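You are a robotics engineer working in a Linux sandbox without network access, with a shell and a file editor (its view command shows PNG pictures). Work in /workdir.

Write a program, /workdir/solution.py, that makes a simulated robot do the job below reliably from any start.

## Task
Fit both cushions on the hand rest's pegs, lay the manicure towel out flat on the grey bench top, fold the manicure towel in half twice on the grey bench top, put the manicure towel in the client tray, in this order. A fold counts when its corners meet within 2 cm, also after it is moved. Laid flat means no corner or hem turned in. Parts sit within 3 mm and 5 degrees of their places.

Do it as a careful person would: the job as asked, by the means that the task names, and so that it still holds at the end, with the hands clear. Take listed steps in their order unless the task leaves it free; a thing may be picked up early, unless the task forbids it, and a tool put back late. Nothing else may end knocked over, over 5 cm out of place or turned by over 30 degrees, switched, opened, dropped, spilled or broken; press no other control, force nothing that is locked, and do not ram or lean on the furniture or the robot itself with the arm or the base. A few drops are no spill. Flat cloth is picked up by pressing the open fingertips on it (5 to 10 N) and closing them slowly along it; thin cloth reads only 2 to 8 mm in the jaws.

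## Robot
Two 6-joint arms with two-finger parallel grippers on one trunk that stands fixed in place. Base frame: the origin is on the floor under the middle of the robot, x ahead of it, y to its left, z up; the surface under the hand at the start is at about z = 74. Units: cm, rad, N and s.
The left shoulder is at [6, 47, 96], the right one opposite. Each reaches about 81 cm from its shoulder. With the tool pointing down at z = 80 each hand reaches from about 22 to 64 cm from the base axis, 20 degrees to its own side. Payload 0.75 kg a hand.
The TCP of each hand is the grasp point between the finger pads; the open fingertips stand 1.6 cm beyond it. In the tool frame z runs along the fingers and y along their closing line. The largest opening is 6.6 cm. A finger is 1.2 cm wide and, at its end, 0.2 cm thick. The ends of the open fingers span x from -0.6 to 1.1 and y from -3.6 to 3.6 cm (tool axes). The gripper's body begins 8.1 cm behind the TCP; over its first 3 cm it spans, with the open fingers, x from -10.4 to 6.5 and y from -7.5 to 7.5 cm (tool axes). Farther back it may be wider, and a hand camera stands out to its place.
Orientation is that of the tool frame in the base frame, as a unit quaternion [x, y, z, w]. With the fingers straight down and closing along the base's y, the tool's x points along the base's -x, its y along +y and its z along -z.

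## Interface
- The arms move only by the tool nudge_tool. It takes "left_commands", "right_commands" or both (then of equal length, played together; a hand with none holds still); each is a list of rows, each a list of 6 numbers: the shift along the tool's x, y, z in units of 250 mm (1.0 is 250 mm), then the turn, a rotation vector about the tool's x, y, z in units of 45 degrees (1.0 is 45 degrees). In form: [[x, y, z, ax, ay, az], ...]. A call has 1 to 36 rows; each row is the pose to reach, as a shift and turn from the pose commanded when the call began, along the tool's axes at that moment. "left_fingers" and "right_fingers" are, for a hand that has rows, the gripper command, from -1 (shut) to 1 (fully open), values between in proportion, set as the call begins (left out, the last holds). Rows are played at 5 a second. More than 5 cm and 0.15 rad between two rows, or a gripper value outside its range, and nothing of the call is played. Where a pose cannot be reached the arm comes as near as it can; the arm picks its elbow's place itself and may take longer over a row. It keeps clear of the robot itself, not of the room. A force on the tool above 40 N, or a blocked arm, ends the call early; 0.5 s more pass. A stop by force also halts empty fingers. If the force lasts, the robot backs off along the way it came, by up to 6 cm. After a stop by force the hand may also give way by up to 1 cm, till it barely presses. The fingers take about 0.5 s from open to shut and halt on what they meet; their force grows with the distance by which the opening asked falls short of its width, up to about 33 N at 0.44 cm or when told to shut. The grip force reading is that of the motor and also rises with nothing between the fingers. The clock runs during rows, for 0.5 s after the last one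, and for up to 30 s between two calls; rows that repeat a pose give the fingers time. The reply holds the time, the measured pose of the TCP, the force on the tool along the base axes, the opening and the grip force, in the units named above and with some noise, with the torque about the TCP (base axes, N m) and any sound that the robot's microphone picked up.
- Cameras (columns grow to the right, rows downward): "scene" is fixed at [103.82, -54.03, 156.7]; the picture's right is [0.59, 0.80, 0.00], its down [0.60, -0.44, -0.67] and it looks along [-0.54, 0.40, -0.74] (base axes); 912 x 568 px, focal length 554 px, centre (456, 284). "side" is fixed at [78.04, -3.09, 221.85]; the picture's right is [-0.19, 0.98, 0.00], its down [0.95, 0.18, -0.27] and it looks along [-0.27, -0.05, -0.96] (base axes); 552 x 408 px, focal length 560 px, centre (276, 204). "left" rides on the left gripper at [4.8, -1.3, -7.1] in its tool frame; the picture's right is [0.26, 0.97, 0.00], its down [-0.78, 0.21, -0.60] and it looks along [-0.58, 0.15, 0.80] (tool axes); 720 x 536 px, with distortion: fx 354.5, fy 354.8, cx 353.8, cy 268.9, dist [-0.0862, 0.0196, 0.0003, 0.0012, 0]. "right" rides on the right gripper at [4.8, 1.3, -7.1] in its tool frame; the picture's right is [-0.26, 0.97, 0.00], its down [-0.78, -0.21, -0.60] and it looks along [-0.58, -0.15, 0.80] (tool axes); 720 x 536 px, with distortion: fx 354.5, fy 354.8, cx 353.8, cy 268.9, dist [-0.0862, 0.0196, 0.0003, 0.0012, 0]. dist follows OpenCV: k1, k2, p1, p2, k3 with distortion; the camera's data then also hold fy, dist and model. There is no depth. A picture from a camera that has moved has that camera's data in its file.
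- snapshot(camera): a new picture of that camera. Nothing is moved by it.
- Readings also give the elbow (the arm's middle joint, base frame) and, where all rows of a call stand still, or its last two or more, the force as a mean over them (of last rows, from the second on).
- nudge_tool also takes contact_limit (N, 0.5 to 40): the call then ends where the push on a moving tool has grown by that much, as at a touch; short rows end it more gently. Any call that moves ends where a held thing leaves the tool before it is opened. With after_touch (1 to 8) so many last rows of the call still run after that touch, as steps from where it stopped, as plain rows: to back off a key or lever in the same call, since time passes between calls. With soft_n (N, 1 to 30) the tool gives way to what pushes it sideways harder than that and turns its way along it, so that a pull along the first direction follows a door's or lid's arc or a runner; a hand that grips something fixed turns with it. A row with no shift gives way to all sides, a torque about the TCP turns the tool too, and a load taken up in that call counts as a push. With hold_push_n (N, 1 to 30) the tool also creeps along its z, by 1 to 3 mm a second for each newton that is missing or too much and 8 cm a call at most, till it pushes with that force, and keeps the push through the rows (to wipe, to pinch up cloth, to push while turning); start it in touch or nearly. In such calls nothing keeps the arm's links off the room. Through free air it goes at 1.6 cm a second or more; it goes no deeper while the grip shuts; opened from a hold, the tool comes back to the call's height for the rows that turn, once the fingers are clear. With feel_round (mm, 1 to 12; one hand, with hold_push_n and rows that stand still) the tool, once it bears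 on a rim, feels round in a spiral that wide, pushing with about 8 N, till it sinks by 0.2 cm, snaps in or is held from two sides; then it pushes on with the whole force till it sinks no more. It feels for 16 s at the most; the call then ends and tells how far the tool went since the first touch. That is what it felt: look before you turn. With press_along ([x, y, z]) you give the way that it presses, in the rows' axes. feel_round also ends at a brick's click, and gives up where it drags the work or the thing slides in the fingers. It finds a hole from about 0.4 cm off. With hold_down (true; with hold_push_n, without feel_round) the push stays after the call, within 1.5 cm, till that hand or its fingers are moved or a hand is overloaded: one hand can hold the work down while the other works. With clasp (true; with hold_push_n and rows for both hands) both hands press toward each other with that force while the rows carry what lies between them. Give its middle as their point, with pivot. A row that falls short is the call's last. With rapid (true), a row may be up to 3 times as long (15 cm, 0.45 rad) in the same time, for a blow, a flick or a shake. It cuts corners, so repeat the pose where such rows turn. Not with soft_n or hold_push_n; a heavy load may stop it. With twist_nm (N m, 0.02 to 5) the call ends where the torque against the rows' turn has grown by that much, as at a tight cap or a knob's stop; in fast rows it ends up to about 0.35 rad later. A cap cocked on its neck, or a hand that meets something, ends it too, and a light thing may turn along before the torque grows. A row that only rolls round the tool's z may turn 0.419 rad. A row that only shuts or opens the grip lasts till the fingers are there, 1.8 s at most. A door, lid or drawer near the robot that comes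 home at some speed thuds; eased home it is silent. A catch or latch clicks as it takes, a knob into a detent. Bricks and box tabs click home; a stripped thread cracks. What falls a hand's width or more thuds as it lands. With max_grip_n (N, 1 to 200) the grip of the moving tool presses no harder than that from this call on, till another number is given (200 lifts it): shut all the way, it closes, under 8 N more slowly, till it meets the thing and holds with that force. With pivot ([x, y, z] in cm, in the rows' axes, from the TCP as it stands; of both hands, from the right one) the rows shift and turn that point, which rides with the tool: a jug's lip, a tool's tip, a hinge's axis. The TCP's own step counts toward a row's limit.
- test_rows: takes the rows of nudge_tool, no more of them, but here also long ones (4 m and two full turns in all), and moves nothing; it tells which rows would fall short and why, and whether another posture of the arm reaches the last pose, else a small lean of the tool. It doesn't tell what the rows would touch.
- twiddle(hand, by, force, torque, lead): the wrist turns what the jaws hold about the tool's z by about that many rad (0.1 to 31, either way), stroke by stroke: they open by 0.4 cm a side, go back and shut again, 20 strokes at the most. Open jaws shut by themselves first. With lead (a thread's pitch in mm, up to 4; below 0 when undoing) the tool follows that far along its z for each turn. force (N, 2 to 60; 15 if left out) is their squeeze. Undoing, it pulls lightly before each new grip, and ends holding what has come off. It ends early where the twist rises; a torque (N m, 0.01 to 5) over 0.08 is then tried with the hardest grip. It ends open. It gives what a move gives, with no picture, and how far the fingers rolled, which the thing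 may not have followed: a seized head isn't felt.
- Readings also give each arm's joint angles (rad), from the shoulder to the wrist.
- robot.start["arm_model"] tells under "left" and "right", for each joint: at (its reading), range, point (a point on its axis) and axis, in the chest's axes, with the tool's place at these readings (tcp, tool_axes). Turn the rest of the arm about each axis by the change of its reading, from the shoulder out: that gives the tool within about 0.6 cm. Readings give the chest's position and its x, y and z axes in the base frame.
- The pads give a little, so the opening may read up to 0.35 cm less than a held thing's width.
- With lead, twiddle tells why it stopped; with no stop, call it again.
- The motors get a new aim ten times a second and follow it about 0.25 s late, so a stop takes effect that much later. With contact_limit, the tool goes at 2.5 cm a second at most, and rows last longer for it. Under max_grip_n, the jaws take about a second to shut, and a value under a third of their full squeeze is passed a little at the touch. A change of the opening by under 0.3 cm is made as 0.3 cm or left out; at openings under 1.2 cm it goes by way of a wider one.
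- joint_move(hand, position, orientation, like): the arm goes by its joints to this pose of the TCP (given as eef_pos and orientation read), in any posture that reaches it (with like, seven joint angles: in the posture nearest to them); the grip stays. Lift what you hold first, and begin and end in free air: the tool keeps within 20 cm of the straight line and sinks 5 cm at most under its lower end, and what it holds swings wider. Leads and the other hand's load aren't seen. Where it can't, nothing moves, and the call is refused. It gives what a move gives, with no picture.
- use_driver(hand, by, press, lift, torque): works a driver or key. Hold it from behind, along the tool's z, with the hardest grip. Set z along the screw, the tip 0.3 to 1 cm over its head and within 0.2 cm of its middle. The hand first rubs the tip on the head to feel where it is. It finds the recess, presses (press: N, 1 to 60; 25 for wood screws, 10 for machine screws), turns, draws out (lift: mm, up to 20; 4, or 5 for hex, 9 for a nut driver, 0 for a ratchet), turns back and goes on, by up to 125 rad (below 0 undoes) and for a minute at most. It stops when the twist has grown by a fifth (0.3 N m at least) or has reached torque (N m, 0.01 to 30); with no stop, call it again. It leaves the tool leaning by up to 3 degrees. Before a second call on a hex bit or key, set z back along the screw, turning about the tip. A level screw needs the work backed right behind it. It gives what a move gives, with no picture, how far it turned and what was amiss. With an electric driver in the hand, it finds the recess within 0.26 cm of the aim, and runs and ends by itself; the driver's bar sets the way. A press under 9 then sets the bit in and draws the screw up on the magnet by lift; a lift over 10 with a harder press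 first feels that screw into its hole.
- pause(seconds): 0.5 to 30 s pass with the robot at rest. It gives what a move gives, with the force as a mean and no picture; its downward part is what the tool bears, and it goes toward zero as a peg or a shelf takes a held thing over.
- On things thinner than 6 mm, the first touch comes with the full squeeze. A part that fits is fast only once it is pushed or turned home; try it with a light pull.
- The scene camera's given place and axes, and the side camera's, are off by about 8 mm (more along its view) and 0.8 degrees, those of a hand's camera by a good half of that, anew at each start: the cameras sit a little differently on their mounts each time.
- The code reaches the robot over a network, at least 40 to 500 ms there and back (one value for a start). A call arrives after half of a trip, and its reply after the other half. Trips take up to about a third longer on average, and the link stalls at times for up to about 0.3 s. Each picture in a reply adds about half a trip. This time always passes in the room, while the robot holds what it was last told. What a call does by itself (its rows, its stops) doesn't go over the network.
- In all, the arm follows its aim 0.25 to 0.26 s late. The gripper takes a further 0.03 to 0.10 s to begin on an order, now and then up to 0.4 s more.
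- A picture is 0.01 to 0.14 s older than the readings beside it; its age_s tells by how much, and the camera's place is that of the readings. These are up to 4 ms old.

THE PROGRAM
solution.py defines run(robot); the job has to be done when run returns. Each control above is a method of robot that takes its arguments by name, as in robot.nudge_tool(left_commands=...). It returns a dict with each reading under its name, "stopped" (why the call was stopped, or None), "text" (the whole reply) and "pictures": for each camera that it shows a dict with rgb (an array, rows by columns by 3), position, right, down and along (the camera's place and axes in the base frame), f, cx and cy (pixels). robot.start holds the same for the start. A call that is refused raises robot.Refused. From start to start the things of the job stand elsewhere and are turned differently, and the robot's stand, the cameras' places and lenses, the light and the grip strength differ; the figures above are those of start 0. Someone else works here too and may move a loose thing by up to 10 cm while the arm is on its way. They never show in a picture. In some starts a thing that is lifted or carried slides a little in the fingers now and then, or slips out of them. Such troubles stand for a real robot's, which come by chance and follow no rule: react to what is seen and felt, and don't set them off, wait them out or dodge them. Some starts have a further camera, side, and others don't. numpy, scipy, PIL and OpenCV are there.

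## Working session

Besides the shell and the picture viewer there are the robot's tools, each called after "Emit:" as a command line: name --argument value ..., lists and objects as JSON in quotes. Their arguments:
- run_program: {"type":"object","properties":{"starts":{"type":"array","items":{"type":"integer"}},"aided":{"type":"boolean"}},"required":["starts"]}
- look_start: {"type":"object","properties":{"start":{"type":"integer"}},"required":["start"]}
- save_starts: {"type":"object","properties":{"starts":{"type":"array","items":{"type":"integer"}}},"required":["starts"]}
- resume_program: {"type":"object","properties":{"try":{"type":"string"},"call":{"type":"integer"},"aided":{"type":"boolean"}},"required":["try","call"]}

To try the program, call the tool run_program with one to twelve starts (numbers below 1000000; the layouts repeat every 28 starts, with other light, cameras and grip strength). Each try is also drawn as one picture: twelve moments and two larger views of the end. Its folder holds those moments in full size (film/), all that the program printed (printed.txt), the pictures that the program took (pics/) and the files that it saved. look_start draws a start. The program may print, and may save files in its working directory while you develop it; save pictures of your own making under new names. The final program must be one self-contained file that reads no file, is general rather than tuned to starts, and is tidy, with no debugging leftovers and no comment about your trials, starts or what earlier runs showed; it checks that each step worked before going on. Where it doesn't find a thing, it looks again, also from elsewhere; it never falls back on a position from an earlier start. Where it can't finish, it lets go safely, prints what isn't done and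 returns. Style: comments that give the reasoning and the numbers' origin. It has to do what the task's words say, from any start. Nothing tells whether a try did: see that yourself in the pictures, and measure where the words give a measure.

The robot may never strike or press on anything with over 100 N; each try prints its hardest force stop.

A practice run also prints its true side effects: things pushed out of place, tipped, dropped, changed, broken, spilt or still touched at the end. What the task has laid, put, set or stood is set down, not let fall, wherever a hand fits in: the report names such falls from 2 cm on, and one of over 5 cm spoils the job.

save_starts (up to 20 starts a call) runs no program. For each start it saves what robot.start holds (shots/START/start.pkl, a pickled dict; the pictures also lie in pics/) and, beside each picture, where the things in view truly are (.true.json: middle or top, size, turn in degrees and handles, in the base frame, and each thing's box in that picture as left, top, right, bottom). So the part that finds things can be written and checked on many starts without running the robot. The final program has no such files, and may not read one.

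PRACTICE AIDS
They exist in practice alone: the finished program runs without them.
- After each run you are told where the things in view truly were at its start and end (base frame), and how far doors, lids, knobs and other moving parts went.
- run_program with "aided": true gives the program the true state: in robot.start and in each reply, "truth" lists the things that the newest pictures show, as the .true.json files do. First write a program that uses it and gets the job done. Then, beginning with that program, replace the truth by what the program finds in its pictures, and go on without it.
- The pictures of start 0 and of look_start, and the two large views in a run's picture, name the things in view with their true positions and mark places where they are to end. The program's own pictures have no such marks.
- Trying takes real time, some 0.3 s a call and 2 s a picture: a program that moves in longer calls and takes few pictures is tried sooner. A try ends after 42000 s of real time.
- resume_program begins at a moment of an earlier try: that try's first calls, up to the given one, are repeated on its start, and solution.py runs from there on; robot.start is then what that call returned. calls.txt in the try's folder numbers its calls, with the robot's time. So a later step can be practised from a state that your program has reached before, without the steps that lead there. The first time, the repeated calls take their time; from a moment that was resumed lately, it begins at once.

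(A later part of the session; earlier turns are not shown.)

```bash
cd /workdir; cat src/60_survey.py src/70_cushions.py
```

```text
# ---------------------------------------------------------------- finding things

SEARCH_AREA = (np.array([18.0, -75.0]), np.array([75.0, 62.0]))    # what the hands can reach


def blobs(view, kind, height):
    """Patches of a material in the search area: contour, its place on the bench and area."""
    found = []
    for contour in view.contours(kind):
        points = view.on_plane(contour, height)
        if ((points > SEARCH_AREA[0] - 5) & (points < SEARCH_AREA[1] + 5)).all():
            found.append((contour, points, cv2.contourArea(points.astype(np.float32))))
    return found


def oblong(points):
    """Place (x, y, yaw of the long side) and size of the smallest rectangle round points."""
    middle, size, degrees = cv2.minAreaRect(np.asarray(points, np.float32))
    yaw = np.radians(degrees) + (np.pi / 2 if size[1] > size[0] else 0)
    return np.array([*middle, wrap(yaw, np.pi)]), np.array(sorted(size, reverse=True))


def views_from_anywhere(rig):
    """The fixed cameras' views, then hand cameras' views from place after place."""
    for camera in rig.fixed_cameras:
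        yield rig.look(camera)
    for x, y in ((42, 25), (42, -25), (50, 8), (50, -8), (50, 40), (50, -45)):
        hand = "left" if y > 0 else "right"
        rig.park([other(hand)])
        rig.rise([hand], 14)
        heading = angle_of(np.array([x, y]) - rig.arms[hand].shoulder[:2]) / 2
        rig.travel({hand: rig.gaze(hand, at_height((x, y), 0), heading, -0.1, 36)},
                   grips={hand: MAX_OPENING})
        yield rig.look(hand)


def find_rest(views):
    """A rough place of the hand rest from the first view that shows most of it."""
    for view in views:
        for _, points, area in sorted(blobs(view, "brass", PLATE_TOP - 0.5), key=lambda b: -b[2]):
            place, size = oblong(points)
            if area > 55 and 14 < size[0] < 25 and size[1] < 13:
                return place
    raise Failed("the hand rest is not to be seen")


def rest_edges(rig, view):
    """Edge points of the brass near the rest's place, but for those next to a cushion."""
    middle = rig.values["rest"][:2]
    contours = [contour for contour, points, area in blobs(view, "brass", PLATE_TOP - 0.5)
                if norm(points.mean(0) - middle) < 13 and area > 1]
    return view.edge_points("brass", contours, hiding="cushion")


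def sight_rest(rig, view):
    """Add what a view shows of the rest's outline to the calibration."""
    points = rest_edges(rig, view)
    if len(points) > 30:
        rig.sightings.append(rig.sighting(view, "rest", REST_SHAPE, points))
    return len(points) > 30


def rest_offset(rig, view):
    """How many cm the rest's outline in a view lies from where it is expected; None if hidden."""
    points = rest_edges(rig, view)
    if len(points) < 30:
        return None
    misfit = rig.sighting(view, "rest", REST_SHAPE, points)[1](rig.values, 2)
    distance = norm(view.pose.p - at_height(rig.values["rest"], PLATE_TOP))
    return np.percentile(np.abs(misfit), 65) * distance / 355


def track_rest(rig, views):
    """Fit the rest's place anew, for it stands loose; whether the views agree with it."""
    edges = [(view, rest_edges(rig, view)) for view in views]
    terms = [rig.sighting(view, "rest", REST_SHAPE, points) for view, points in edges if len(points) > 30]
    before = rig.values["rest"]  # DEBUG
    robust_fit(terms, rig.values, {"rest": (rig.values["rest"], PLACE_PRIOR)}, SCALES)
    offsets = [offset for offset in (rest_offset(rig, view) for view in views) if offset is not None]
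    log("track", rig.values["rest"] - before, offsets)  # DEBUG
    return bool(offsets) and max(offsets) < 0.4


def sight_fingertips(rig, hand, views):
    """Add the open fingertips' outline, which tells how the camera sits on the hand.

    The fingers are dark in every view, shadows only in some.
    """
    view, mount = views[0], rig.arms[hand].mount
    brightest = np.max([v.brightness for v in views], axis=0)
    local = mount.inverse().apply(grid([TIP[0]], [-MAX_OPENING / 2, MAX_OPENING / 2], [TIP[2]]))
    tips = local[:, :2] / local[:, 2:] * view.focal + view.centre
    contours = cv2.findContours((brightest < 90).astype(np.uint8), cv2.RETR_EXTERNAL,
                                cv2.CHAIN_APPROX_NONE)[0]
    points = np.concatenate([snap_to_edge(c[:, 0].astype(float), -brightest)[0]
                             for c in contours if len(c) > 300])
    points = view.ideal(points[norm(points[:, None] - tips).min(1) < 90][::3])
    rig.sightings.append(([hand], lambda values, scale: outline_misfit(
        FINGERTIP_SHAPE, (mount @ small_pose(values[hand])).inverse(), points, 5)))


def seat_frame(rig):
    """The rest's middle on the plate, and the heading along it away from the left arm."""
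    x, y, yaw = rig.values["rest"]
    away = angle_of(np.array([x, y]) - rig.arms["left"].shoulder[:2])
    return at_height((x, y), PLATE_TOP), away + wrap(yaw - away, np.pi)


def study_rest(rig, hand, stations):
    """Look at the rest from (heading, lean in degrees, distance), as near to that as is easy."""
    arm, views = rig.arms[hand], []
    for heading, lean, distance in stations:
        middle = at_height(rig.values["rest"][:2], PLATE_TOP)
        poses = (rig.gaze(hand, middle, heading, np.radians(lean + more), distance + 0.4 * more)
                 for more in range(0, 40, 5))
        pose = next((p for p in poses if arm.ease(p) > 0.4 and p.apply(TIP)[2] > BENCH_Z + 11
                     and p.p[0] > 24), None)
        if pose is None:
            continue
        rig.travel({hand: pose})
        views.append(rig.look(hand))
        if sight_rest(rig, views[-1]) and len(views) == 1:
            rig.refit((25, 9))
    if len(views) < 3:
        raise Failed(f"the {hand} hand cannot get a view of the hand rest")
    return views


def calibrate(rig):
    """Find the rest, and fit the errors of both arms and all cameras to its known outline."""
    rig.add_thing("rest", find_rest(chain(rig.first_views, views_from_anywhere(rig))))
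    rig.park(["right"])
    along = seat_frame(rig)[1]
    # Views from all round tell the wrist's errors from the camera's; the last ones are in the
    # posture that fits the cushions, where the errors matter most.
    stations = [(90, 0, 28), (135, 0, 28), (170, 0, 25), (90, 20, 30), (60, -18, 27),
                (0, 0, 25), (-30, 5, 25), (0, 20, 24)]
    views = study_rest(rig, "left", [(along + np.radians(a), b, c) for a, b, c in stations])
    sight_fingertips(rig, "left", views + [v for v in rig.first_views if v.camera == "left"])
    rig.refit()
    for back in (8.0, 1.0):
        middle, along = seat_frame(rig)
        pose = tip_pose(middle + np.r_[-back * direction(along), 5.5], tool_axes(along, 0.35))
        if rig.arms["left"].ease(pose) > 0:
            rig.travel({"left": pose})
            sight_rest(rig, rig.look("left"))
    rig.park(["left"])
    across = angle_of(rig.values["rest"][:2] - rig.arms["right"].shoulder[:2])
    stations = [(0, 10, 38), (25, 0, 32), (0, -5, 30), (-22, 5, 34), (15, 25, 48)]
    views = study_rest(rig, "right", [(across + np.radians(a), b, c) for a, b, c in stations])
    sight_fingertips(rig, "right", views + [v for v in rig.first_views if v.camera == "right"])
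    rig.park(["right"])
    for camera in rig.fixed_cameras:
        sight_rest(rig, rig.look(camera))
    rig.refit()


# ---------------------------------------------------------------- the cushions

GRIP_HEIGHT = 1.3       # fingertips over a cushion's underside: on its straight sides
HELD_WIDTH = (3.6, 5.4)     # what the jaws read on a cushion; it gives by about 0.9
CUSHION_HALF = (CUSHION[0] / 2, CUSHION[1] / 2)
CARRY_HEIGHT = PLATE_TOP + PEG_HEIGHT + GRIP_HEIGHT + 2.0
SEATS = (1, -1)         # the far one first, so that the hand need not reach over a cushion

HELD_BIAS = 0.13        # a squeezed cushion's outline puts it this much too near the camera
# The holes catch the pegs from about 1.5 mm off: aim at the middle, then on rings that far apart.
PECKS = [np.zeros(2)] * 2 + [radius * direction(2 * np.pi * (k * 3 % count) / count)
                             for radius, count in ((0.15, 7), (0.3, 10)) for k in range(count)]

# How far a pose may differ from the guess: shift, turn, and the share of the width.
STANDING = np.array([5.0, 5.0, 0.3, 0.01, 0.01, 0.5, 0.01])
HELD = np.array([0.6, 0.2, 0.3, 0.01, 0.06, 0.03, 0.2])     # it can slide and swing in the jaws
SEATED = np.array([0.5, 0.5, 1.0, 0.05, 0.1, 0.05, 0.01])


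def rest_obstacle(rig, height=PLATE_TOP + CUSHION[2]):
    return rig.values["rest"], REST_HALF, height


def seat_pose(rig, seat):
    """Where a cushion's underside belongs; seat +1 is the one farther from the left arm."""
    middle, along = seat_frame(rig)
    return Pose(middle + np.r_[seat * SEAT_OFFSET * direction(along), 0], about_z(along))


def spot_cushions(rig, view, seated):
    """Rough places of the loose cushions in a view, best seen first."""
    places = []
    for contour, points, area in sorted(blobs(view, "cushion", CUSHION[2] / 2), key=lambda b: -b[2]):
        raised = view.on_plane(contour, PLATE_TOP + CUSHION[2] / 2).mean(0)
        if area > 18 and all(norm(raised - seat_pose(rig, s).p[:2]) > 3 for s in seated):
            places.append(oblong(points)[0])
    return places


def nearest_green(view, cushion):
    """The green patch that is nearest to where a cushion would show, in a list if there is one."""
    target = tuple(view.pixels(cushion.apply([0, 0, CUSHION[2] / 2]))[0])
    contours = [c for c in view.contours("cushion") if len(c) > 100]
    return sorted(contours, key=lambda c: cv2.pointPolygonTest(c.astype(np.float32), target, True))[-1:]


def fit_cushion_outline(view, guess, spread, others=()):
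    """A cushion's pose from its outline near a guess, and the misfit in pixels.

    Edge points that may belong to other cushions, given by their poses, are left out.
    """
    points = view.edge_points("cushion", nearest_green(view, guess))
    for pose in others:
        points = points[outline_misfit(CUSHION_SHAPE, view.pose.inverse() @ pose, points, 9) > 6]
    if len(points) < 40:
        return guess, np.inf
    in_camera = view.pose.inverse() @ guess

    def misfit(values, scale):
        change = values["change"]
        shape = [CUSHION_SHAPE[0] * [1, 1 + change[6], 1]]
        return outline_misfit(shape, in_camera @ small_pose(change[:6]), points, scale)
    values = {"change": np.zeros(7)}
    robust_fit([(["change"], misfit)], values, {"change": (0, spread)}, (25, 6, 2))
    return guess @ small_pose(values["change"][:6]), np.percentile(np.abs(misfit(values, 2)), 65)


def measure_standing(view, guess):
    """The pose of the cushion that stands near a guess, whose turn may be far off."""
    guesses = [guess] + [flat_pose(oblong(view.on_plane(c, CUSHION[2] / 2))[0])
                         for c in nearest_green(view, guess)]
    for turn in (0, np.pi / 3, -np.pi / 3):
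        for start in guesses:
            pose, misfit = fit_cushion_outline(view, start @ flat_pose([0, 0, turn], 0), STANDING)
            if misfit < 2.5 and abs(pose.p[2] - BENCH_Z) < 0.8:
                return flat_pose([*pose.p[:2], angle_of(pose.R[:, 0])], pose.p[2])
    raise Failed("no upright cushion is where it was seen")


def measure_held(rig, view, held, seated):
    """The held cushion's pose in the tool frame."""
    if rig.arms["left"].opening < HELD_WIDTH[0]:
        raise Failed("the cushion has slipped out of the fingers")
    tool = rig.pose("left")
    pose, misfit = fit_cushion_outline(view, tool @ held, HELD, [seat_pose(rig, s) for s in seated])
    if misfit > 8:
        raise Failed("the cushion is not to be seen in the fingers")
    return tool.inverse() @ pose


def plan_cushion_grip(rig, cushion, seat, obstacles):
    """The grip that suits both a cushion's place and its seat: score, tool pose, held pose."""
    arm, options = rig.arms["left"], []
    for turn in (0, np.pi):
        turned = cushion @ flat_pose([0, 0, turn], 0)
        for lean in np.radians([20, 10, 30, 0, 40]):
            held = tip_pose(GRIP_HEIGHT * UP, tool_axes(0, lean)).inverse()
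            grip, seated = turned @ held.inverse(), seat_pose(rig, seat) @ held.inverse()
            ease = min(arm.ease(pose.shifted(lift * UP))
                       for pose, lift in ((grip, 0), (grip, 11), (seated, 0), (seated, 5)))
            room = clearance(grip, MAX_OPENING, obstacles)
            options.append((min(ease, 0.6) + min(room, 1.5) / 2 - 0.3 * abs(lean - 0.33)
                            - 9 * (ease < 0), grip, held))
    return max(options, key=lambda option: option[0])


def grip_cushion(rig, grip):
    """From over a cushion, come down round it and shut the jaws."""
    rig.settle("left", grip.shifted(3.0 * UP), 0.15)
    rig.move("left", grip, speed=1.0)
    rig.settle("left", grip, 0.15)
    rig.grip("left", 0)
    if not HELD_WIDTH[0] < rig.arms["left"].opening < HELD_WIDTH[1]:
        raise Failed(f"the jaws closed to {rig.arms['left'].opening} cm, not on the cushion")


def pick_cushion(rig, seat, seated):
    """Find a loose cushion and grip it; its pose in the tool frame."""
    places = next(filter(None, (spot_cushions(rig, v, seated) for v in views_from_anywhere(rig))), None)
    if places is None:
        raise Failed("no loose cushion is to be seen")
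    rest = rest_obstacle(rig, PLATE_TOP + (CUSHION[2] if seated else PEG_HEIGHT))
    choices = [(flat_pose(place), [rest] + [(p, CUSHION_HALF, CUSHION[2]) for p in places if p is not place])
               for place in places]
    cushion, obstacles = max(choices, key=lambda c: plan_cushion_grip(rig, c[0], seat, c[1])[0])
    rig.rise(["left"], 12)
    heading = angle_of(cushion.p - rig.arms["left"].shoulder)
    rig.travel({"left": rig.gaze("left", cushion.p + 2 * UP, heading, 0, 26)},
               grips={"left": MAX_OPENING})
    # Each look is closer than the last, and shows whether somebody has moved it meanwhile.
    for lift in (9.0, 3.4, None):
        before, cushion = cushion, measure_standing(rig.look("left"), cushion)
        score, grip, held = plan_cushion_grip(rig, cushion, seat, obstacles)
        if score < -5:
            raise Failed("the cushion is out of reach")
        if lift is not None:
            rig.travel({"left": grip.shifted(lift * UP)})
    if norm(cushion.p - before.p) > 1.5:
        raise Failed("the cushion has been moved")
    grip_cushion(rig, grip)
    return held


def peck(rig, home):
    """Lower the held cushion onto the pegs with a few newtons; whether it went over them.

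    Nothing slides while it bears, so the loose rest is not dragged.
    """
    rig.settle("left", home.shifted((PEG_HEIGHT + 1.0) * UP), 0.25)
    rig.settle("left", home.shifted((PEG_HEIGHT + 0.4) * UP), 0.08)
    over = rig.pose("left").p - home.p  # DEBUG
    rig.move("left", home.shifted(-0.2 * UP), speed=0.35, pressing=True)
    down = rig.pose("left").p - home.p  # DEBUG
    if PEG_HEIGHT - 0.45 < rig.pose("left").p[2] - home.p[2] < PEG_HEIGHT - 0.05:
        # The pegs' chamfers have caught the holes' rims: a wiggle breaks the friction there.
        rig.play({"left": [Pose(home.p - 0.4 * UP, about_z(turn) @ home.R)
                           for turn in np.repeat([0.04, -0.04, 0.04, -0.04, 0], 2)]}, pressing=True)
    log("  over", over, "down", down, "then", rig.pose("left").p - home.p, rig.robot.n, rig.arms["left"].force)  # DEBUG
    return rig.pose("left").p[2] - home.p[2] < PEG_HEIGHT - 0.45


def push_on_pegs(rig, seat, held, seated):
    """Carry the held cushion over its pegs, find them and press it home."""
    rig.rise(["left"], GRIP_HEIGHT + 1.2, speed=1.0)
    held = measure_held(rig, rig.look("left"), held, [])
    rig.rise(["left"], CARRY_HEIGHT + (CUSHION[2] - PEG_HEIGHT if seated else 0))
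    over = seat_pose(rig, seat) @ held.inverse()
    rig.travel({"left": over.shifted((rig.pose("left").p[2] - over.p[2]) * UP)})
    for count, offset in enumerate(PECKS):
        target = seat_pose(rig, seat) @ flat_pose([*(offset - [HELD_BIAS, 0]), 0], 0)
        rig.move("left", (target @ held.inverse()).shifted((PEG_HEIGHT + 1.0) * UP), speed=1.5)
        if count % 3 == 0:
            view = rig.look("left")
            held = measure_held(rig, view, held, seated)
            offsets = [rest_offset(rig, v) or 0 for v in (view, rig.look("scene"))]
            log("rest offsets", offsets)  # DEBUG
            if max(offsets) > 0.9:
                raise Failed("the hand rest has been moved")
        home = target @ held.inverse()
        if not peck(rig, home):
            continue
        # The arm gives by 1 cm for 5 to 15 N, by its posture.
        rig.play({"left": [home.shifted(-depth * UP) for depth in (0.6, 0.9, 1.2, 1.2, 1.2, 0.7, 0.2)]},
                 pressing=True)
        held = measure_held(rig, rig.look("left"), held, seated)
        gap = (rig.pose("left") @ held).p[2] - target.p[2]
        log("in grip", (rig.pose("left") @ held).p - target.p, "pecks", count + 1)  # DEBUG
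        if gap < -0.8:
            raise Failed("the hand rest is not under the cushion")
        if gap < 0.5:
            return
    raise Failed("the cushion does not go onto its pegs")


def fit_cushion(rig, seat, seated):
    """Fit one cushion, or else set it down again where it was taken from."""
    held = pick_cushion(rig, seat, seated)
    taken_at = rig.pose("left")
    try:
        push_on_pegs(rig, seat, held, seated)
    except Failed:
        if rig.arms["left"].opening > HELD_WIDTH[0]:
            rig.rise(["left"], CARRY_HEIGHT + CUSHION[2], speed=1.5)
            rig.travel({"left": taken_at.shifted((rig.pose("left").p[2] - taken_at.p[2]) * UP)})
            rig.move("left", taken_at, speed=1.0)
        raise
    finally:
        rig.grip("left", MAX_OPENING)
        rig.rise(["left"], 14, speed=1.5)


def view_rest(rig):
    """The left hand's views of the rest, along it and from the side."""
    middle, along = seat_frame(rig)
    rig.rise(["left"], 14)
    views = []
    for heading in (along, along + np.pi / 2):
        poses = (rig.gaze("left", middle, heading, np.radians(lean), 26) for lean in (10, 20, 0, 30))
        pose = max(poses, key=lambda p: min(rig.arms["left"].ease(p), 0.5) - 9 * (p.p[0] < 22))
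        rig.travel({"left": pose}, grips={"left": MAX_OPENING})
        views.append(rig.look("left"))
    return views


def seated_cushions(rig):
    """The seats that bear a cushion within the task's 3 mm and 5 degrees."""
    views = view_rest(rig)
    if not track_rest(rig, views):
        rig.park(["left"])
        rig.values["rest"] = find_rest(views_from_anywhere(rig))
        views = view_rest(rig)
        if not track_rest(rig, views):
            raise Failed("the hand rest's outline is not to be made out")
    seated = []
    for seat in SEATS:
        pose, misfit = fit_cushion_outline(views[-1], seat_pose(rig, seat), SEATED,
                                           [seat_pose(rig, -seat)])
        off = seat_pose(rig, seat).inverse() @ pose
        log("seat", seat, off.p, np.degrees(rotvec(off.R)), misfit)  # DEBUG
        # On its pegs it cannot be aside, so only height and tilt are judged closely.
        if misfit < 4 and norm(off.p[:2]) < 1.0 and off.p[2] < 0.3 and norm(rotvec(off.R)) < 0.087:
            seated.append(seat)
    return seated


def fit_cushions(rig):
    seated = []
    for _ in range(7):
        try:
            fit_cushion(rig, next(s for s in SEATS if s not in seated), seated)
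        except Failed as trouble:
            print("Trying again:", trouble)
        seated = seated_cushions(rig)
        if len(seated) == len(SEATS):
            return
    raise Failed(f"only {len(seated)} of the two cushions could be fitted")
```

```bash
cd /workdir; cat src/75_room.py src/80_towel.py; echo ------; cat dev/h.py; echo -----; cat dev/t1.py
```

```text
# ---------------------------------------------------------------- the tray and the free space

def rectangle(half, count):
    """Points along the four sides of a rectangle, short of its corners, and their outward normals."""
    normals = np.array([[1.0, 0], [0, 1], [-1, 0], [0, -1]])[:, None]
    along = np.linspace(-0.8, 0.8, count)[:, None] * normals[..., ::-1]
    return (normals + along) * half, normals + 0 * along


def placed(place, points):
    """Points of a thing's own plan, put where it stands."""
    return points @ about_z(place[2])[:2, :2].T + place[:2]


def unplaced(place, points):
    return (points - place[:2]) @ about_z(place[2])[:2, :2]


def light_at(view, points, height):
    """The log brightness at places over the bench; nan where they are hidden or out of view."""
    heights = np.full(points.shape[:-1] + (1,), BENCH_Z + height)
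    pixels, seen = view.pixels(np.concatenate([points, heights], -1))
    light = sample(view.brightness, pixels)
    return np.where(seen & (light > DARK), np.log(light + 1), np.nan)


def spot_tray(view):
    """The place where a rectangle of the tray's size is brighter inside on all sides, or None."""
    low, high = SEARCH_AREA[0] - 20, SEARCH_AREA[1] + 20
    xs, ys = np.arange(low[0], high[0], 0.5), np.arange(low[1], high[1], 0.5)
    light = light_at(view, grid(xs, ys).reshape(len(xs), len(ys), 2), TRAY_RIM / 2)
    middles = grid(*[np.arange(a, b) for a, b in zip(*SEARCH_AREA)])
    rim, outward = rectangle(TRAY_HALF, 7)
    best = (0.3, None)  # the tray's inside is some 40 % brighter than the bench
    for yaw in np.radians(np.arange(0, 180, 6)):
        cells = [2 * (middles[:, None, None] + placed([0, 0, yaw], rim + by * outward) - low) + 0.5
                 for by in (-2.2, 1.5)]
        inside, outside = (light[tuple(np.moveaxis(c.astype(int), -1, 0))] for c in cells)
        sides = np.nan_to_num(np.clip(inside - outside, -0.4, 0.4)).mean(-1)
        scores = sides.mean(-1) + sides.min(-1)
        if scores.max() > best[0]:
            best = (scores.max(), np.r_[middles[scores.argmax()], yaw])
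    return best[1]


def measure_tray(view, place):
    """The tray's place by its rim, seen from over it; None if the rim is not near `place`."""
    rim, outward = (a.reshape(-1, 2) for a in rectangle(TRAY_HALF, 25))
    values = {"tray": np.array(place)}
    for reach in (3.0, 1.2, 0.8):
        steps = np.arange(-reach, reach, 0.1)
        points = placed(values["tray"], rim[:, None] + steps[:, None] * outward[:, None])
        light = light_at(view, points, TRAY_RIM)
        fall = np.nan_to_num(light[:, :-4] - light[:, 4:])
        edge = points[np.arange(len(rim)), fall.argmax(1) + 2][fall.max(1) > 0.15]
        if len(edge) < 35:
            return None

        def misfit(values, scale):
            return box_distance(unplaced(values["tray"], edge), TRAY_HALF)
        robust_fit([(["tray"], misfit)], values, {"tray": (place, PLACE_PRIOR)}, (reach / 2, 0.2))
    log("tray", values["tray"], len(edge), np.percentile(np.abs(misfit(values, 1)), [50, 75]))  # DEBUG
    return values["tray"] if np.median(np.abs(misfit(values, 1))) < 0.4 else None


def find_tray(rig):
    """Spot the tray, then measure it with the right hand's camera."""
    for view in views_from_anywhere(rig):
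        place = spot_tray(view)
        if place is None:
            continue
        middle = at_height(place, 0)
        rig.rise(["right"], 14)
        poses = (rig.gaze("right", middle + np.r_[ahead * direction(heading), 0], heading, lean, 40)
                 for ahead, lean in ((8, -0.25), (8, -0.1), (4, 0.05), (0, 0.2))
                 for heading in [bearing(rig, "right", middle)])
        pose = max(poses, key=lambda pose: min(rig.arms["right"].ease(pose), 0.5) - (pose.p[0] < 22))
        rig.travel({"right": pose}, grips={"right": MAX_OPENING})
        close = rig.look("right")
        for guess in (spot_tray(close), place):
            measured = None if guess is None else measure_tray(close, guess)
            if measured is not None:
                return measured
    raise Failed("the tray is not to be seen")


def find_bench_edge(rig):
    """x of the bench's near edge: where the floor, or the robot, gives way to plain grey."""
    xs, ys = np.arange(8, 50, 0.25), np.arange(-30, 31, 2)
    for view in views_from_anywhere(rig):
        pixels, seen = view.pixels(grid(xs, ys, [BENCH_Z]))
        red, blue, light = (sample(a, pixels) for a in (view.red, view.blue, view.brightness))
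        grey = seen & (np.abs(red) < 0.06) & (np.abs(blue) < 0.09) & (light > DARK)
        grey &= light > 0.65 * np.median(light[grey]) if grey.any() else False
        grey, seen = (a.reshape(len(xs), len(ys)) for a in (grey, seen))
        step = np.where(grey, 1, -1.0 * seen).mean(1)
        rise = np.correlate(step, np.repeat([-1, 1], 12) / 24, "valid")
        if rise.max() > 0.35:
            return xs[rise.argmax() + 12]
    raise Failed("the bench's edge is not to be seen")


def slide_tray(rig, tray, by):
    """Take the tray by the middle of its left wall and slide it to the right."""
    rim, outward = (a[:, 1] for a in rectangle(TRAY_HALF, 3))
    wall = np.argmax(placed([0, 0, tray[2]], outward)[:, 1])
    across = angle_of(placed([0, 0, tray[2]], outward[wall]))
    point = at_height(placed(tray, rim[wall] - 0.3 * outward[wall]), TRAY_FLOOR + 0.7)
    pose = level_pose(rig, "right", point, across - np.pi / 2, 0.0)
    rig.travel({"right": pose.shifted(5 * UP)}, grips={"right": 4.5})
    rig.settle("right", pose.shifted(2 * UP), 0.25)
    rig.move("right", pose, speed=1.0)
    rig.grip("right", 0, max_grip_n=15)
    rig.move("right", pose.shifted([0, -by, 0]), speed=0.8)
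    rig.grip("right", 4.5)
    rig.rise(["right"], 14)


# ---------------------------------------------------------------- handling cloth

PRESS = 8.0         # N on the open fingertips; the task gives 5 to 10
CLOTH_IN_JAWS = 0.08    # shut on nothing the jaws read about 0, on one layer 0.16


def reach_pose(rig, hand, point, heading=None, lean=0.0):
    """Fingertips at a point, as near to the wanted turn as the arm holds with ease.

    Where the arm needs more reach, the tool leans away from its shoulder.
    """
    arm, outward = rig.arms[hand], bearing(rig, hand, point)
    wanted = tool_axes(outward if heading is None else heading, lean)
    poses = [tip_pose(point, about_z(outward) @ about_y(-tilt) @ about_z(-outward) @ wanted)
             for tilt in np.radians(np.arange(0, 90, 3))]
    return next((pose for pose in poses if arm.ease(pose) > 0.6), max(poses, key=arm.ease))


def level_pose(rig, hand, point, heading, lean=0.1, opening=4.0, obstacles=(), period=np.pi):
    """Fingertips at a point with the closing line level, turned as near as may be to a heading."""
    arm, outward = rig.arms[hand], bearing(rig, hand, point)
    best = (-np.inf, None)
    for turn in np.radians(np.arange(-110, 111, 5)):
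        off = abs(wrap(outward + turn - heading, period))
        for tilt in np.radians(np.arange(-20, 56, 5)):
            score = -1.2 * off - abs(tilt - lean) - 0.1 * abs(turn)
            if score < best[0]:
                continue
            pose = tip_pose(point, tool_axes(outward + turn, tilt))
            ease = min(arm.ease(pose), arm.ease(pose.shifted(4 * UP)))
            score -= 2 * max(0.7 - ease, 0) + 9 * (ease < 0)
            if score > best[0]:
                score -= 1.5 * max(1.0 - clearance(pose, opening, obstacles), 0)
                best = max(best, (score, pose), key=lambda option: option[0])
    if arm.ease(best[1]) < 0:
        raise Failed("the towel is out of reach")
    return best[1]


def pinch(rig, hand, pose, opening):
    """Press the open fingertips on the cloth where a pose puts them, and shut them slowly."""
    rig.settle(hand, pose.shifted(1.5 * UP), 0.25)
    rig.move(hand, pose.shifted(0.1 * UP), speed=0.6)
    press = {"hold_push_n": PRESS, "press_along": (pose.R.T @ -UP).tolist()}
    rig.hold([hand], 6, **press)
    log("  pressed", rig.tips(hand) - pose.apply(TIP), rig.arms[hand].force)  # DEBUG
    rig.hold([hand], 8, {hand: 0}, max_grip_n=33, **press)
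    log("  shut", rig.tips(hand) - pose.apply(TIP), rig.arms[hand].force, rig.arms[hand].opening)  # DEBUG
    # The push leaves the command under the bench, so this lift mostly takes that back.
    rig.move(hand, rig.pose(hand).shifted(3 * UP), speed=1.0)
    log("  up", rig.tips(hand) - pose.apply(TIP), rig.arms[hand].opening)  # DEBUG


def towel_edge(view, height=0.2):
    """True edge points of the towel in a view, as places on the bench."""
    outlines = [view.outline("towel", contour) for contour, _, area in blobs(view, "towel", height)
                if area > 2]
    return view.on_plane(np.concatenate([np.zeros((0, 2))] + [p[true] for p, true in outlines]), height)


def find_tip(points, near, outward, within):
    """The outline's farthest point in a direction near a place, and the way that it points."""
    points = points[norm(points - near) < within]
    if len(points) < 20:
        raise Failed("the towel's tip is not where it should be")
    tip = points[np.argmax(points @ direction(outward))]
    flanks = points[np.abs(norm(points - tip) - 3.5) < 1.0] - tip
    if len(flanks) < 2:
        return tip, outward
    turns = wrap(np.arctan2(-flanks[:, 1], -flanks[:, 0]) - outward)
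    return tip, outward + (turns.min() + turns.max()) / 2


------
# dev harness
import pickle,time,base64,traceback
np.set_printoptions(precision=2,suppress=True,linewidth=200)
class Counter:
    def __init__(s,robot,n=0,start=None):
        s.r=robot; s.n=n; s.start=start or robot.start; s.Refused=robot.Refused; s.last=robot.start; s.truth={}; s.log=[]
    def __getattr__(s,k):
        f=getattr(s.r,k)
        def g(**a):
            s.n+=1; r=f(**a); s.last=r
            if r.get('stopped') and not a.get('feel_round'): print(f'   [{s.n}] STOP',r['stopped'])
            for key in r:
                if 'out of reach' in key: print(f'   [{s.n}]',key)
            for l in r['text'].splitlines():
                if 'sound' in l or 'heard' in l: print(f'   [{s.n}]',l)
            for t in r.get('truth',[]) or []: s.truth[t['name'] if 'name' in t else str(t)[:20]]=t
            return r
        return g
_look=Rig.look
LOOKS=[]
def _look2(self,camera):
    v=_look(self,camera)
    LOOKS.append(dict(n=self.robot.n,camera=camera,pose=tuple(v.pose),given=tuple(v.given),grey=v.grey,truth=self.robot.last.get('truth'),hands={h:tuple(self.pose(h)) for h in HANDS},opening={h:self.arms[h].opening for h in HANDS}))
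    pickle.dump(LOOKS,open('looks.pkl','wb'))
    return v
Rig.look=_look2
def checkpoint(rig,name,**extra):
    n=rig.robot.n
    st=dict(n=n,values=rig.values,greys=rig.greys,fixed=rig.fixed_cameras,extra=extra,
      more={k:v for k,v in rig.__dict__.items() if k not in ('robot','arms','fixed_cameras','priors','sightings','greys','values','first_views')},
      arms={h:{k:(('P',)+tuple(v) if isinstance(v,Pose) else v) for k,v in a.__dict__.items()} for h,a in rig.arms.items()})
    pickle.dump(st,open(f'cp_{name}.pkl','wb')); name.isdigit() or log(f'== checkpoint {name} call {n}')
def restore(robot,blob):
    st=pickle.loads(base64.b64decode(blob)); rig=Rig.__new__(Rig)
    rig.robot=Counter(robot,st['n']); rig.values=st['values']; rig.greys=st['greys']; rig.fixed_cameras=st['fixed']; rig.priors={}; rig.sightings=[]; rig.arms={}
    rig.__dict__.update(st['more'])
    for h,d in st['arms'].items():
        a=Arm.__new__(Arm); a.__dict__.update({k:(Pose(*v[1:]) if isinstance(v,tuple) and len(v) and isinstance(v[0],str) else v) for k,v in d.items()}); rig.arms[h]=a
    return rig,st['extra']
def show_cal(rig):
    for k,v in rig.values.items(): log(k,np.degrees(v) if 'joints' in k else (np.r_[v[:3],np.degrees(v[3:])] if len(v)==6 else np.r_[v[:2],np.degrees(v[2])]))
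    log('res',np.array([np.median(abs(f(rig.values,1))) for _,f in rig.sightings]))
_LOG=open('log.txt','w')
def log(*a): print(*a,file=_LOG,flush=True)
def things(rig,name): return [t for t in (rig.robot.last.get('truth') or []) if t['name']==name]

def guarded(f):
    def g(robot):
        try: f(robot)
        except Exception as e: log(traceback.format_exc()); print('EXC',repr(e))
    return g
def tw(rig,tag='',cam='scene'):
    v=rig.look(cam); t=things(rig,'manicure towel')
    if t: log(tag,'n',rig.robot.n,'corners',t[0]['own_corners'],'open',t[0]['lies_open'],'top',t[0]['top_z'],'jaws',[rig.arms[h].opening for h in HANDS],'tips',rig.tips('left'),rig.tips('right'))
    checkpoint(rig,str(rig.robot.n))
    return np.array(t[0]['own_corners']) if t else None
import copy
def probe(rig,paths):
    arms=copy.deepcopy(rig.arms)
    call={h+'_commands':rig.rows(h,p) for h,p in paths.items()}
    rig.arms=arms
    r=rig.robot.r.test_rows(**call); return r['text'] if isinstance(r,dict) else r
-----
@guarded
def run(robot):
    rig=Rig(Counter(robot))
    calibrate(rig); show_cal(rig); checkpoint(rig,'cal')
    fit_cushions(rig)
    rig.park(); checkpoint(rig,'cush')
```

```bash
cd /workdir; for f in x y t2 t5 t11 ld; do echo "----- $f"; cat dev/$f.py; done
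```

```text
----- x
def grab_tip(rig,hand,near,outward,depth=1.4,op=3.5,hd=None):
    rig.rise([hand],10)
    h=bearing(rig,hand,near)
    rig.travel({hand:rig.gaze(hand,at_height(near,0),h,0.1,24)},grips={hand:6.6})
    tip,out=find_tip(towel_edge(rig.look(hand)),near,outward,8)
    log('tip',tip,np.degrees(out))
    pose=level_pose(rig,hand,at_height(tip-depth*direction(out),0),out if hd is None else hd,0.1,op,[rest_obstacle(rig)])
    log('pose',np.degrees(angle_of(pose.R[:,1]))-90,np.degrees(np.arccos(-pose.R[2,2])))
    rig.travel({hand:pose.shifted(4*UP)},grips={hand:op})
    pinch(rig,hand,pose,op); rig.look(hand)
    return tip
def run_two(rig,goals,speed=2):
    rig.follow({h:[g[h] for g in goals] for h in HANDS},speed=speed)
def shake(rig,hands,by,n=3):
    P={h:rig.pose(h) for h in hands}
    rig.play({h:[P[h].shifted(np.array(by)*k) for k in [1,1,-1,-1]*n+[0,0,0]] for h in hands},rapid=True)
def both(rig,x,yc,h,d,hd=None,lean=.2): return {k:reach_pose(rig,k,at_height((x,yc+side(k)*d/2),h),hd,lean) for k in HANDS}
def overview(rig,hand,near,yc):
    rig.park([other(hand)]); rig.rise([hand],14)
    hd=side(hand)*np.radians(-15)
    pose=reach_pose(rig,hand,at_height((near+0,yc+side(hand)*10),42),hd,0.1)
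    rig.travel({hand:pose},grips={hand:6.6}); return rig.look(hand)
def pinch_at(rig,hand,xy,hd,op=4,lean=.1):
    pose=level_pose(rig,hand,at_height(xy,0),hd,lean,op,[rest_obstacle(rig)])
    log('pose',hand,np.degrees(angle_of(pose.R[:,1]))-90,np.degrees(np.arccos(-pose.R[2,2])))
    rig.travel({hand:pose.shifted(4*UP)},grips={hand:op}); pinch(rig,hand,pose,op); return pose
def see_tip(rig,hand,near,outward):
    rig.rise([hand],10); h=bearing(rig,hand,near)
    rig.travel({hand:rig.gaze(hand,at_height(near,0),h,0.15,24)},grips={hand:6.6})
    tip,out=find_tip(towel_edge(rig.look(hand)),near,outward,8); log('tip',tip,np.degrees(out)); return tip,out
OFF=np.array([.7,.25])
def unpinch(rig,hands,op=4.5,press=5):
    for h in hands:
        p=rig.pose(h); low=p.shifted((BENCH_Z+0.3-rig.tips(h)[2])*UP)
        rig.move(h,low,speed=.6)
        pr={"hold_push_n":press,"press_along":(p.R.T@-UP).tolist()}
        rig.hold([h],5,**pr)
        rig.hold([h],6,{h:op},**pr)
        log(' unpinch',h,rig.tips(h),rig.arms[h].opening,rig.arms[h].force)
        rig.move(h,rig.pose(h).shifted(4*UP),speed=1.0)
def pinch_tip(rig,hand,near,outward,tries=((2.4,3.2),(3.0,4.0),(3.8,5.0)),hd=None):
    for depth,op in tries:
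        near,outward=see_tip(rig,hand,near,outward)
        pose=pinch_at(rig,hand,near-depth*direction(outward),outward if hd is None else hd,op)
        if rig.arms[hand].opening>CLOTH_IN_JAWS: return pose
    raise Failed('missed')
def fold_x(rig,near,far,L,n,yc,op=4.0,tag=''):
    P={}
    for h,pt,hd,ln in (('right',far,0,.1),('left',near,0,.45)):
        P[h]=pinch_at(rig,h,pt,hd,op,ln)
    tw(rig,tag+'pinched')
    T={h:rig.tips(h)[:2] for h in HANDS}; d=norm(far-near); c=(far+near)/2; psi0=angle_of(far-near)
    H={h:angle_of(P[h].R[:,1])-np.pi/2-psi0 for h in HANDS}
    def B(c,hh,psi):
        return {h:reach_pose(rig,h,at_height(np.array(c)-side(h)*d/2*direction(psi),hh),H[h]+psi,.45 if h=='left' else 0) for h in HANDS}
    run_two(rig,[B(c,5,psi0),B(c,L+4,psi0)],1.5); rig.hold(HANDS,3); tw(rig,tag+'hang')
    e=np.array([n+L+10,yc])
    run_two(rig,[B(c+(e-c)*s,L+4,psi0+(-np.pi/2-psi0)*s) for s in np.linspace(0,1,7)[1:]],2); rig.hold(HANDS,5); tw(rig,tag+'turned')
    Q=lambda x,hh: B((x,yc),hh,-np.pi/2)
    run_two(rig,[Q(n+L+10,L+1.5),Q(n+L-4,L-3),Q(n+1,1.5)],2.5); run_two(rig,[Q(n,.6)],1); tw(rig,tag+'laid')
    rig.hold(HANDS,4,{h:3 for h in HANDS}); rig.rise(HANDS,10,speed=1.5); rig.park(); c=tw(rig,tag+'folded'); rig.look('side')
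    return c
----- y
OFF=np.array([.7,.25])
def roll_of(rig,h): return np.arcsin(rig.pose(h).R[2,1])
def rock(rig,h,point,by,F=8,rows=2):
    R=rig.pose(h).R; axis=R.T@unit(np.cross(R[:,1],UP)); down=unit(point-rig.arms[h].shoulder)
    way=unit(np.cross(np.cross(UP,down),down)); way*=-np.sign(way[2])
    shift=R.T@((point-rig.tips(h))*[1,1,0])
    rig.send({h+'_commands':[list(shift/25)+list(axis*by/(np.pi/4))]*rows},None,dict(hold_push_n=F,press_along=(R.T@way).tolist(),pivot=TIP.tolist()))
    return roll_of(rig,h),rig.tips(h)[2]-74
def press(rig,hand,pose,F=8):
    pt=pose.apply(TIP); E=lambda: rig.tips(hand)-pt
    rig.settle(hand,pose.shifted(1.6*UP),0.12)
    rig.move(hand,pose.shifted(0.4*UP),speed=0.4); b=E()
    r,z=rock(rig,hand,pt,0,rows=6); c=E(); r0=r
    r1,z1=rock(rig,hand,pt,.035-r); d=E(); r2,z2=rock(rig,hand,pt,-.04-r1); r=r2; e=E()
    level=(r1+r2)/2+(z2-z1)/(rig.arms[hand].opening+.7); k=0
    while abs(level-r)>.005 and k<4: r,z=rock(rig,hand,pt,level-r); k+=1
    log('  press',hand,b,c,d,e,E(),'first %.1f level %.1f roll %.1f'%tuple(np.degrees([r0,level,r])),k,rig.arms[hand].force)
def shut(rig,hands,soft=6):
    rig.hold(hands,14,{h:0 for h in hands},max_grip_n=soft); a=[rig.arms[h].opening for h in hands]
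    rig.hold(hands,4,{h:0 for h in hands},max_grip_n=33); log('  shut',a,[rig.arms[h].opening for h in hands],np.degrees([roll_of(rig,h) for h in hands]))
def pair(rig,grips,xy,height,yaw,tilt=0):
    out={}
    for h,(along,axes) in grips.items():
        arm=rig.arms[h]; point=at_height(np.array(xy)+along*direction(yaw+np.pi/2),height)
        poses=[tip_pose(point,about_z(yaw)@about_y(-t)@axes) for t in np.radians(sorted(np.arange(-66,67,3),key=lambda t:abs(t-tilt)))]
        out[h]=next((p for p in poses if arm.ease(p)>0.3),max(poses,key=arm.ease))
    return out
def run_two(rig,goals,speed=2):
    rig.follow({h:[g[h] for g in goals] for h in HANDS},speed=speed)
def span(rig): return norm(rig.tips('left')-rig.tips('right'))
def lay(rig,G,end_xy,yaw,L,ramp=10,end=.6,speed=2.5,top=1.0,tilt=0):
    P=lambda d,hh: pair(rig,G,np.array(end_xy)+d*direction(yaw),hh,yaw,tilt)
    run_two(rig,[P(L-2.5+ramp,L+5)],2); rig.hold(HANDS,3); run_two(rig,[P(L-2.5+ramp,L+top)],1); tw(rig,'start'); log('span',span(rig))
    run_two(rig,[P(L-2.5+ramp/2,L+top/2-1.25),P(L-2.5,L-2.5),P((L-1.5)/2,(L-1)/2),P(1,1.5)],speed); run_two(rig,[P(0,end)],1)
    k=tw(rig,'laid'); log(dist(k),np.degrees([np.arccos(-rig.pose(h).R[2,2]) for h in HANDS]),'span',span(rig))
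def let_go(rig,tag):
    rig.hold(HANDS,4,{h:2.5 for h in HANDS})
    rig.follow({h:[rig.pose(h).shifted(-4*rig.pose(h).R[:,2]),rig.pose(h).shifted(-4*rig.pose(h).R[:,2]+[0,8*side(h),10])] for h in HANDS},speed=1.5)
    rig.park(); k=tw(rig,tag); log('DIST',dist(k)); rig.look('side'); return k
def dist(c): return np.array([norm(c[i]-c[j]) for i,j in ((0,3),(1,2),(0,1),(3,2),(0,2),(1,3))])
def pat(rig,h,xy,F=8):
    pose=level_pose(rig,h,at_height(xy,0),bearing(rig,h,xy),0,0,[rest_obstacle(rig)])
    rig.travel({h:pose.shifted(5*UP)},grips={h:0}); rig.move(h,pose.shifted(.4*UP),speed=.8)
    rig.hold([h],6,hold_push_n=F,press_along=(pose.R.T@-UP).tolist()); rig.move(h,rig.pose(h).shifted(5*UP),speed=1.5)
def hang(rig,P,yaw,height,pull):
    T={h:rig.tips(h)[:2] for h in HANDS}; c=(T['left']+T['right'])/2
    d=norm(P['left'].apply(TIP)-P['right'].apply(TIP))
    grips=lambda d:{h:(side(h)*d/2,about_z(-yaw)@P[h].R) for h in HANDS}
    run_two(rig,[pair(rig,grips(d),c,hh,yaw) for hh in (4,height-1)],1.5); s0=span(rig)
    run_two(rig,[pair(rig,grips(d+pull),c,height,yaw)],.5); rig.hold(HANDS,3)
    k=tw(rig,'hang'); L=rig.tips('left')[2]-k[:,2].mean(); log('L',L,dist(k),'span',d,s0,span(rig))
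    return grips(span(rig)),c,L
def fold1(rig,pl,pr,end_xy,op=5,ramp=10,pull=1.2):
    yaw=angle_of(pl-pr)-np.pi/2; pts={'left':pl,'right':pr}
    P={h:level_pose(rig,h,at_height(pts[h],0),yaw-side(h)*np.pi/2,0,op,period=2*np.pi) for h in HANDS}
    rig.travel({h:P[h].shifted(5*UP) for h in HANDS},grips={h:op for h in HANDS},max_grip_n=33)
    for h in HANDS: press(rig,h,P[h])
    tw(rig,'pressed'); shut(rig,HANDS); tw(rig,'pinched')
    G,c,L=hang(rig,P,yaw,18,pull)
    lay(rig,G,end_xy,0,12.2,ramp); return let_go(rig,'fold 1')
def fold2(rig,pn,pf,op=5,ln=10,pull=.5,tilt=25):
    yaw=angle_of(pf-pn)
    P={'left':tip_pose(at_height(pn,0),tool_axes(yaw+np.pi,-np.radians(ln))),'right':tip_pose(at_height(pf,0),tool_axes(yaw,0))}
    log('ease',np.array([rig.arms[h].ease(P[h]) for h in HANDS]))
    rig.travel({'right':P['right'].shifted(5*UP),'left':P['left'].shifted([0,18,8])},grips={h:op for h in HANDS},max_grip_n=33)
    press(rig,'right',P['right'])
    rig.move('left',P['left'].shifted([-1,0,4]),P['left'].shifted(2*UP),speed=1.5)
    press(rig,'left',P['left']); tw(rig,'pressed')
    shut(rig,HANDS); tw(rig,'pinched')
    G,c,L=hang(rig,P,yaw+np.pi/2,24,pull)
    lay(rig,G,(c[0],-14),np.pi/2,18.4,end=.8,tilt=tilt); return let_go(rig,'fold 2')
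----- t2
def grab_tip(rig,hand,near,outward):
    rig.rise([hand],10)
    h=bearing(rig,hand,near)
    rig.travel({hand:rig.gaze(hand,at_height(near,0),h,0.1,26)},grips={hand:6.6})
    tip,out=find_tip(towel_edge(rig.look(hand)),near,outward,15)
    log('tip',tip,np.degrees(out))
    hd=h+wrap(out-h,np.pi)
    pose=reach_pose(rig,hand,at_height(tip-2.2*direction(out),0),hd,0.15)
    rig.travel({hand:pose.shifted(5*UP)},grips={hand:4.5}); rig.look(hand)
    pinch(rig,hand,pose,4.5); rig.look(hand)
    return tip
def trail(rig,hand,a,b):
    rig.rise([hand],14)
    rig.travel({hand:reach_pose(rig,hand,at_height(a,48))}); rig.hold([hand],5); tw(rig,'hang')
    rig.move(hand,*[reach_pose(rig,hand,at_height(a+(b-a)*s,48-46*s)) for s in np.linspace(0,1,8)[1:]],speed=2.5)
    return tw(rig,'trailed')
@guarded
def run(robot):
    rig,_=restore(robot,BLOB); x0=29
    c=tw(rig,'start'); mid=np.array(things(rig,'manicure towel')[0]['centre'][:2])
    pose=reach_pose(rig,'left',at_height(mid,0.5))
    rig.travel({'left':pose.shifted(10*UP)})
    rig.move('left',pose,speed=1.0); log('in heap',rig.tips('left'),rig.arms['left'].force)
    rig.grip('left',0,max_grip_n=33); log('jaws',rig.arms['left'].opening)
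    a,b=np.array([x0+11,-12.]),np.array([x0+11,36.])
    for k in range(3):
        trail(rig,'left',a,b)
        pts=towel_edge(rig.look('scene')); tip=pts[np.argmin(pts[:,1])]; d=norm(tip-rig.tips('left')[:2]); log('d',d,tip)
        if d>39: break
        rig.grip('left',4); rig.rise(['left'],10)
        grab_tip(rig,'left',tip,-np.pi/2)
    grab_tip(rig,'right',tip,-np.pi/2); tw(rig,'both')
    checkpoint(rig,'diag')
    d=norm((rig.tips('left')-rig.tips('right'))[:2]); log('span',d); yc=-3
    def both(x,h,d): return {hd:reach_pose(rig,hd,at_height((x,yc+side(hd)*d/2),h),lean=0.2) for hd in HANDS}
    rig.rise(HANDS,26,speed=2); rig.travel(both(x0+26,26,d),speed=2); rig.hold(HANDS,5); tw(rig,'M hang')
    st=[both(x0+26-22*s,22-20*s,d) for s in np.linspace(0,1,5)]
    rig.follow({h:[p[h] for p in st] for h in HANDS},speed=2); tw(rig,'M laid'); rig.look('side')
    checkpoint(rig,'M')
----- t5
@guarded
def run(robot):
    rig,_=restore(robot,BLOB); x0=29.7; yc=-5.5
    rig.grip('right',3); rig.rise(['right'],14)
    tray=find_tray(rig); slide_tray(rig,tray,3.5); c=tw(rig,'right free')
    pinch_tip(rig,'right',c[1,:2]+OFF,0); tw(rig,'adjacent')
    d=norm(rig.tips('left')-rig.tips('right')); log('span',d); d=34.2
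    B=lambda x,hh: {h:reach_pose(rig,h,at_height((x,yc+side(h)*d/2),hh),-side(h)*np.pi/4,.1) for h in HANDS}
    rig.rise(HANDS,15,speed=2); run_two(rig,[B(45,36)]); tw(rig,'sheet'); shake(rig,HANDS,[3,0,0],2); tw(rig,'shaken')
    n=x0+4
    run_two(rig,[B(n+30,30)]); rig.hold(HANDS,3); run_two(rig,[B(n+29,27),B(n+20,23),B(n+1,1.5)],3.2); run_two(rig,[B(n,.5)],1); tw(rig,'laid')
    unpinch(rig,HANDS); rig.rise(HANDS,10,speed=1.5); rig.park(); tw(rig,'free'); rig.look('side')
----- t11
@guarded
def run(robot):
    rig,_=restore(robot,BLOB)
    fold2(rig,np.array([33.2,-4.7]),np.array([43.3,-4.7]),op=6,ln=14)
----- ld
import sys,pickle,glob,json,os,time
for _f in sorted(glob.glob('/workdir/src/[1-9]*.py')): exec(compile(open(_f).read(),_f,'exec'))
np.set_printoptions(precision=2,suppress=True,linewidth=200)
from mont import montage
def load(f):
    p=json.load(open(f[:-4]+'.json')); p['rgb']=cv2.imread(f)[...,::-1].copy(); return p
def start(s): return pickle.load(open(f'/workdir/shots/{s}/start.pkl','rb'))
def truth(s):
    T=[]
    for f in glob.glob(f'/workdir/shots/{s}/pics/*.true.json'):
        for t in json.load(open(f))['things']:
            t.pop('box',None)
            if t not in T: T.append(t)
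    return T
def bgr(v,g=1): return np.clip(v.rgb*g,0,255).astype(np.uint8)[...,::-1].copy()
def dots(im,u,c,r=1):
    for x in np.atleast_2d(u): 
        if np.all(abs(x)<1e4): cv2.circle(im,tuple(np.round(x).astype(int)),r,c,-1)

def load_run(run,cp='cal'):
    st=pickle.load(open(f'{run}/cp_{cp}.pkl','rb')); rig=Rig.__new__(Rig)
    rig.values=st['values']; rig.greys=st['greys']; rig.fixed_cameras=st['fixed']; rig.priors={}; rig.sightings=[]; rig.arms={}
    rig.__dict__.update(st['more'])
    for h,d in st['arms'].items():
        a=Arm.__new__(Arm); a.__dict__.update({k:(Pose(*v[1:]) if isinstance(v,tuple) and len(v) and isinstance(v[0],str) else v) for k,v in d.items()}); rig.arms[h]=a
    L=pickle.load(open(f'{run}/looks.pkl','rb'))
    fs=sorted((f for f in glob.glob(f'{run}/pics/*.png') if '/000_' not in f),key=lambda f:int(os.path.basename(f).split('_')[0]))
    for l,f in zip(L,fs[-len(L):]): l['file']=f
    return rig,L
def log(*a): pass
def draw(im,view,shape,pose,c):
    for part in shape:
        h=cv2.convexHull((lambda l:(l[:,:2]/np.maximum(l[:,2:],.5)))((view.pose.inverse()@pose).apply(part)).astype(np.float32))[:,0]
        h=np.concatenate([np.linspace(a,b,12) for a,b in zip(h,np.roll(h,-1,0))])
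        u=view.distort(h)*view.focal+view.centre
        cv2.polylines(im,[np.round(u*8).astype(np.int32)],True,c,1,cv2.LINE_AA,3)
```

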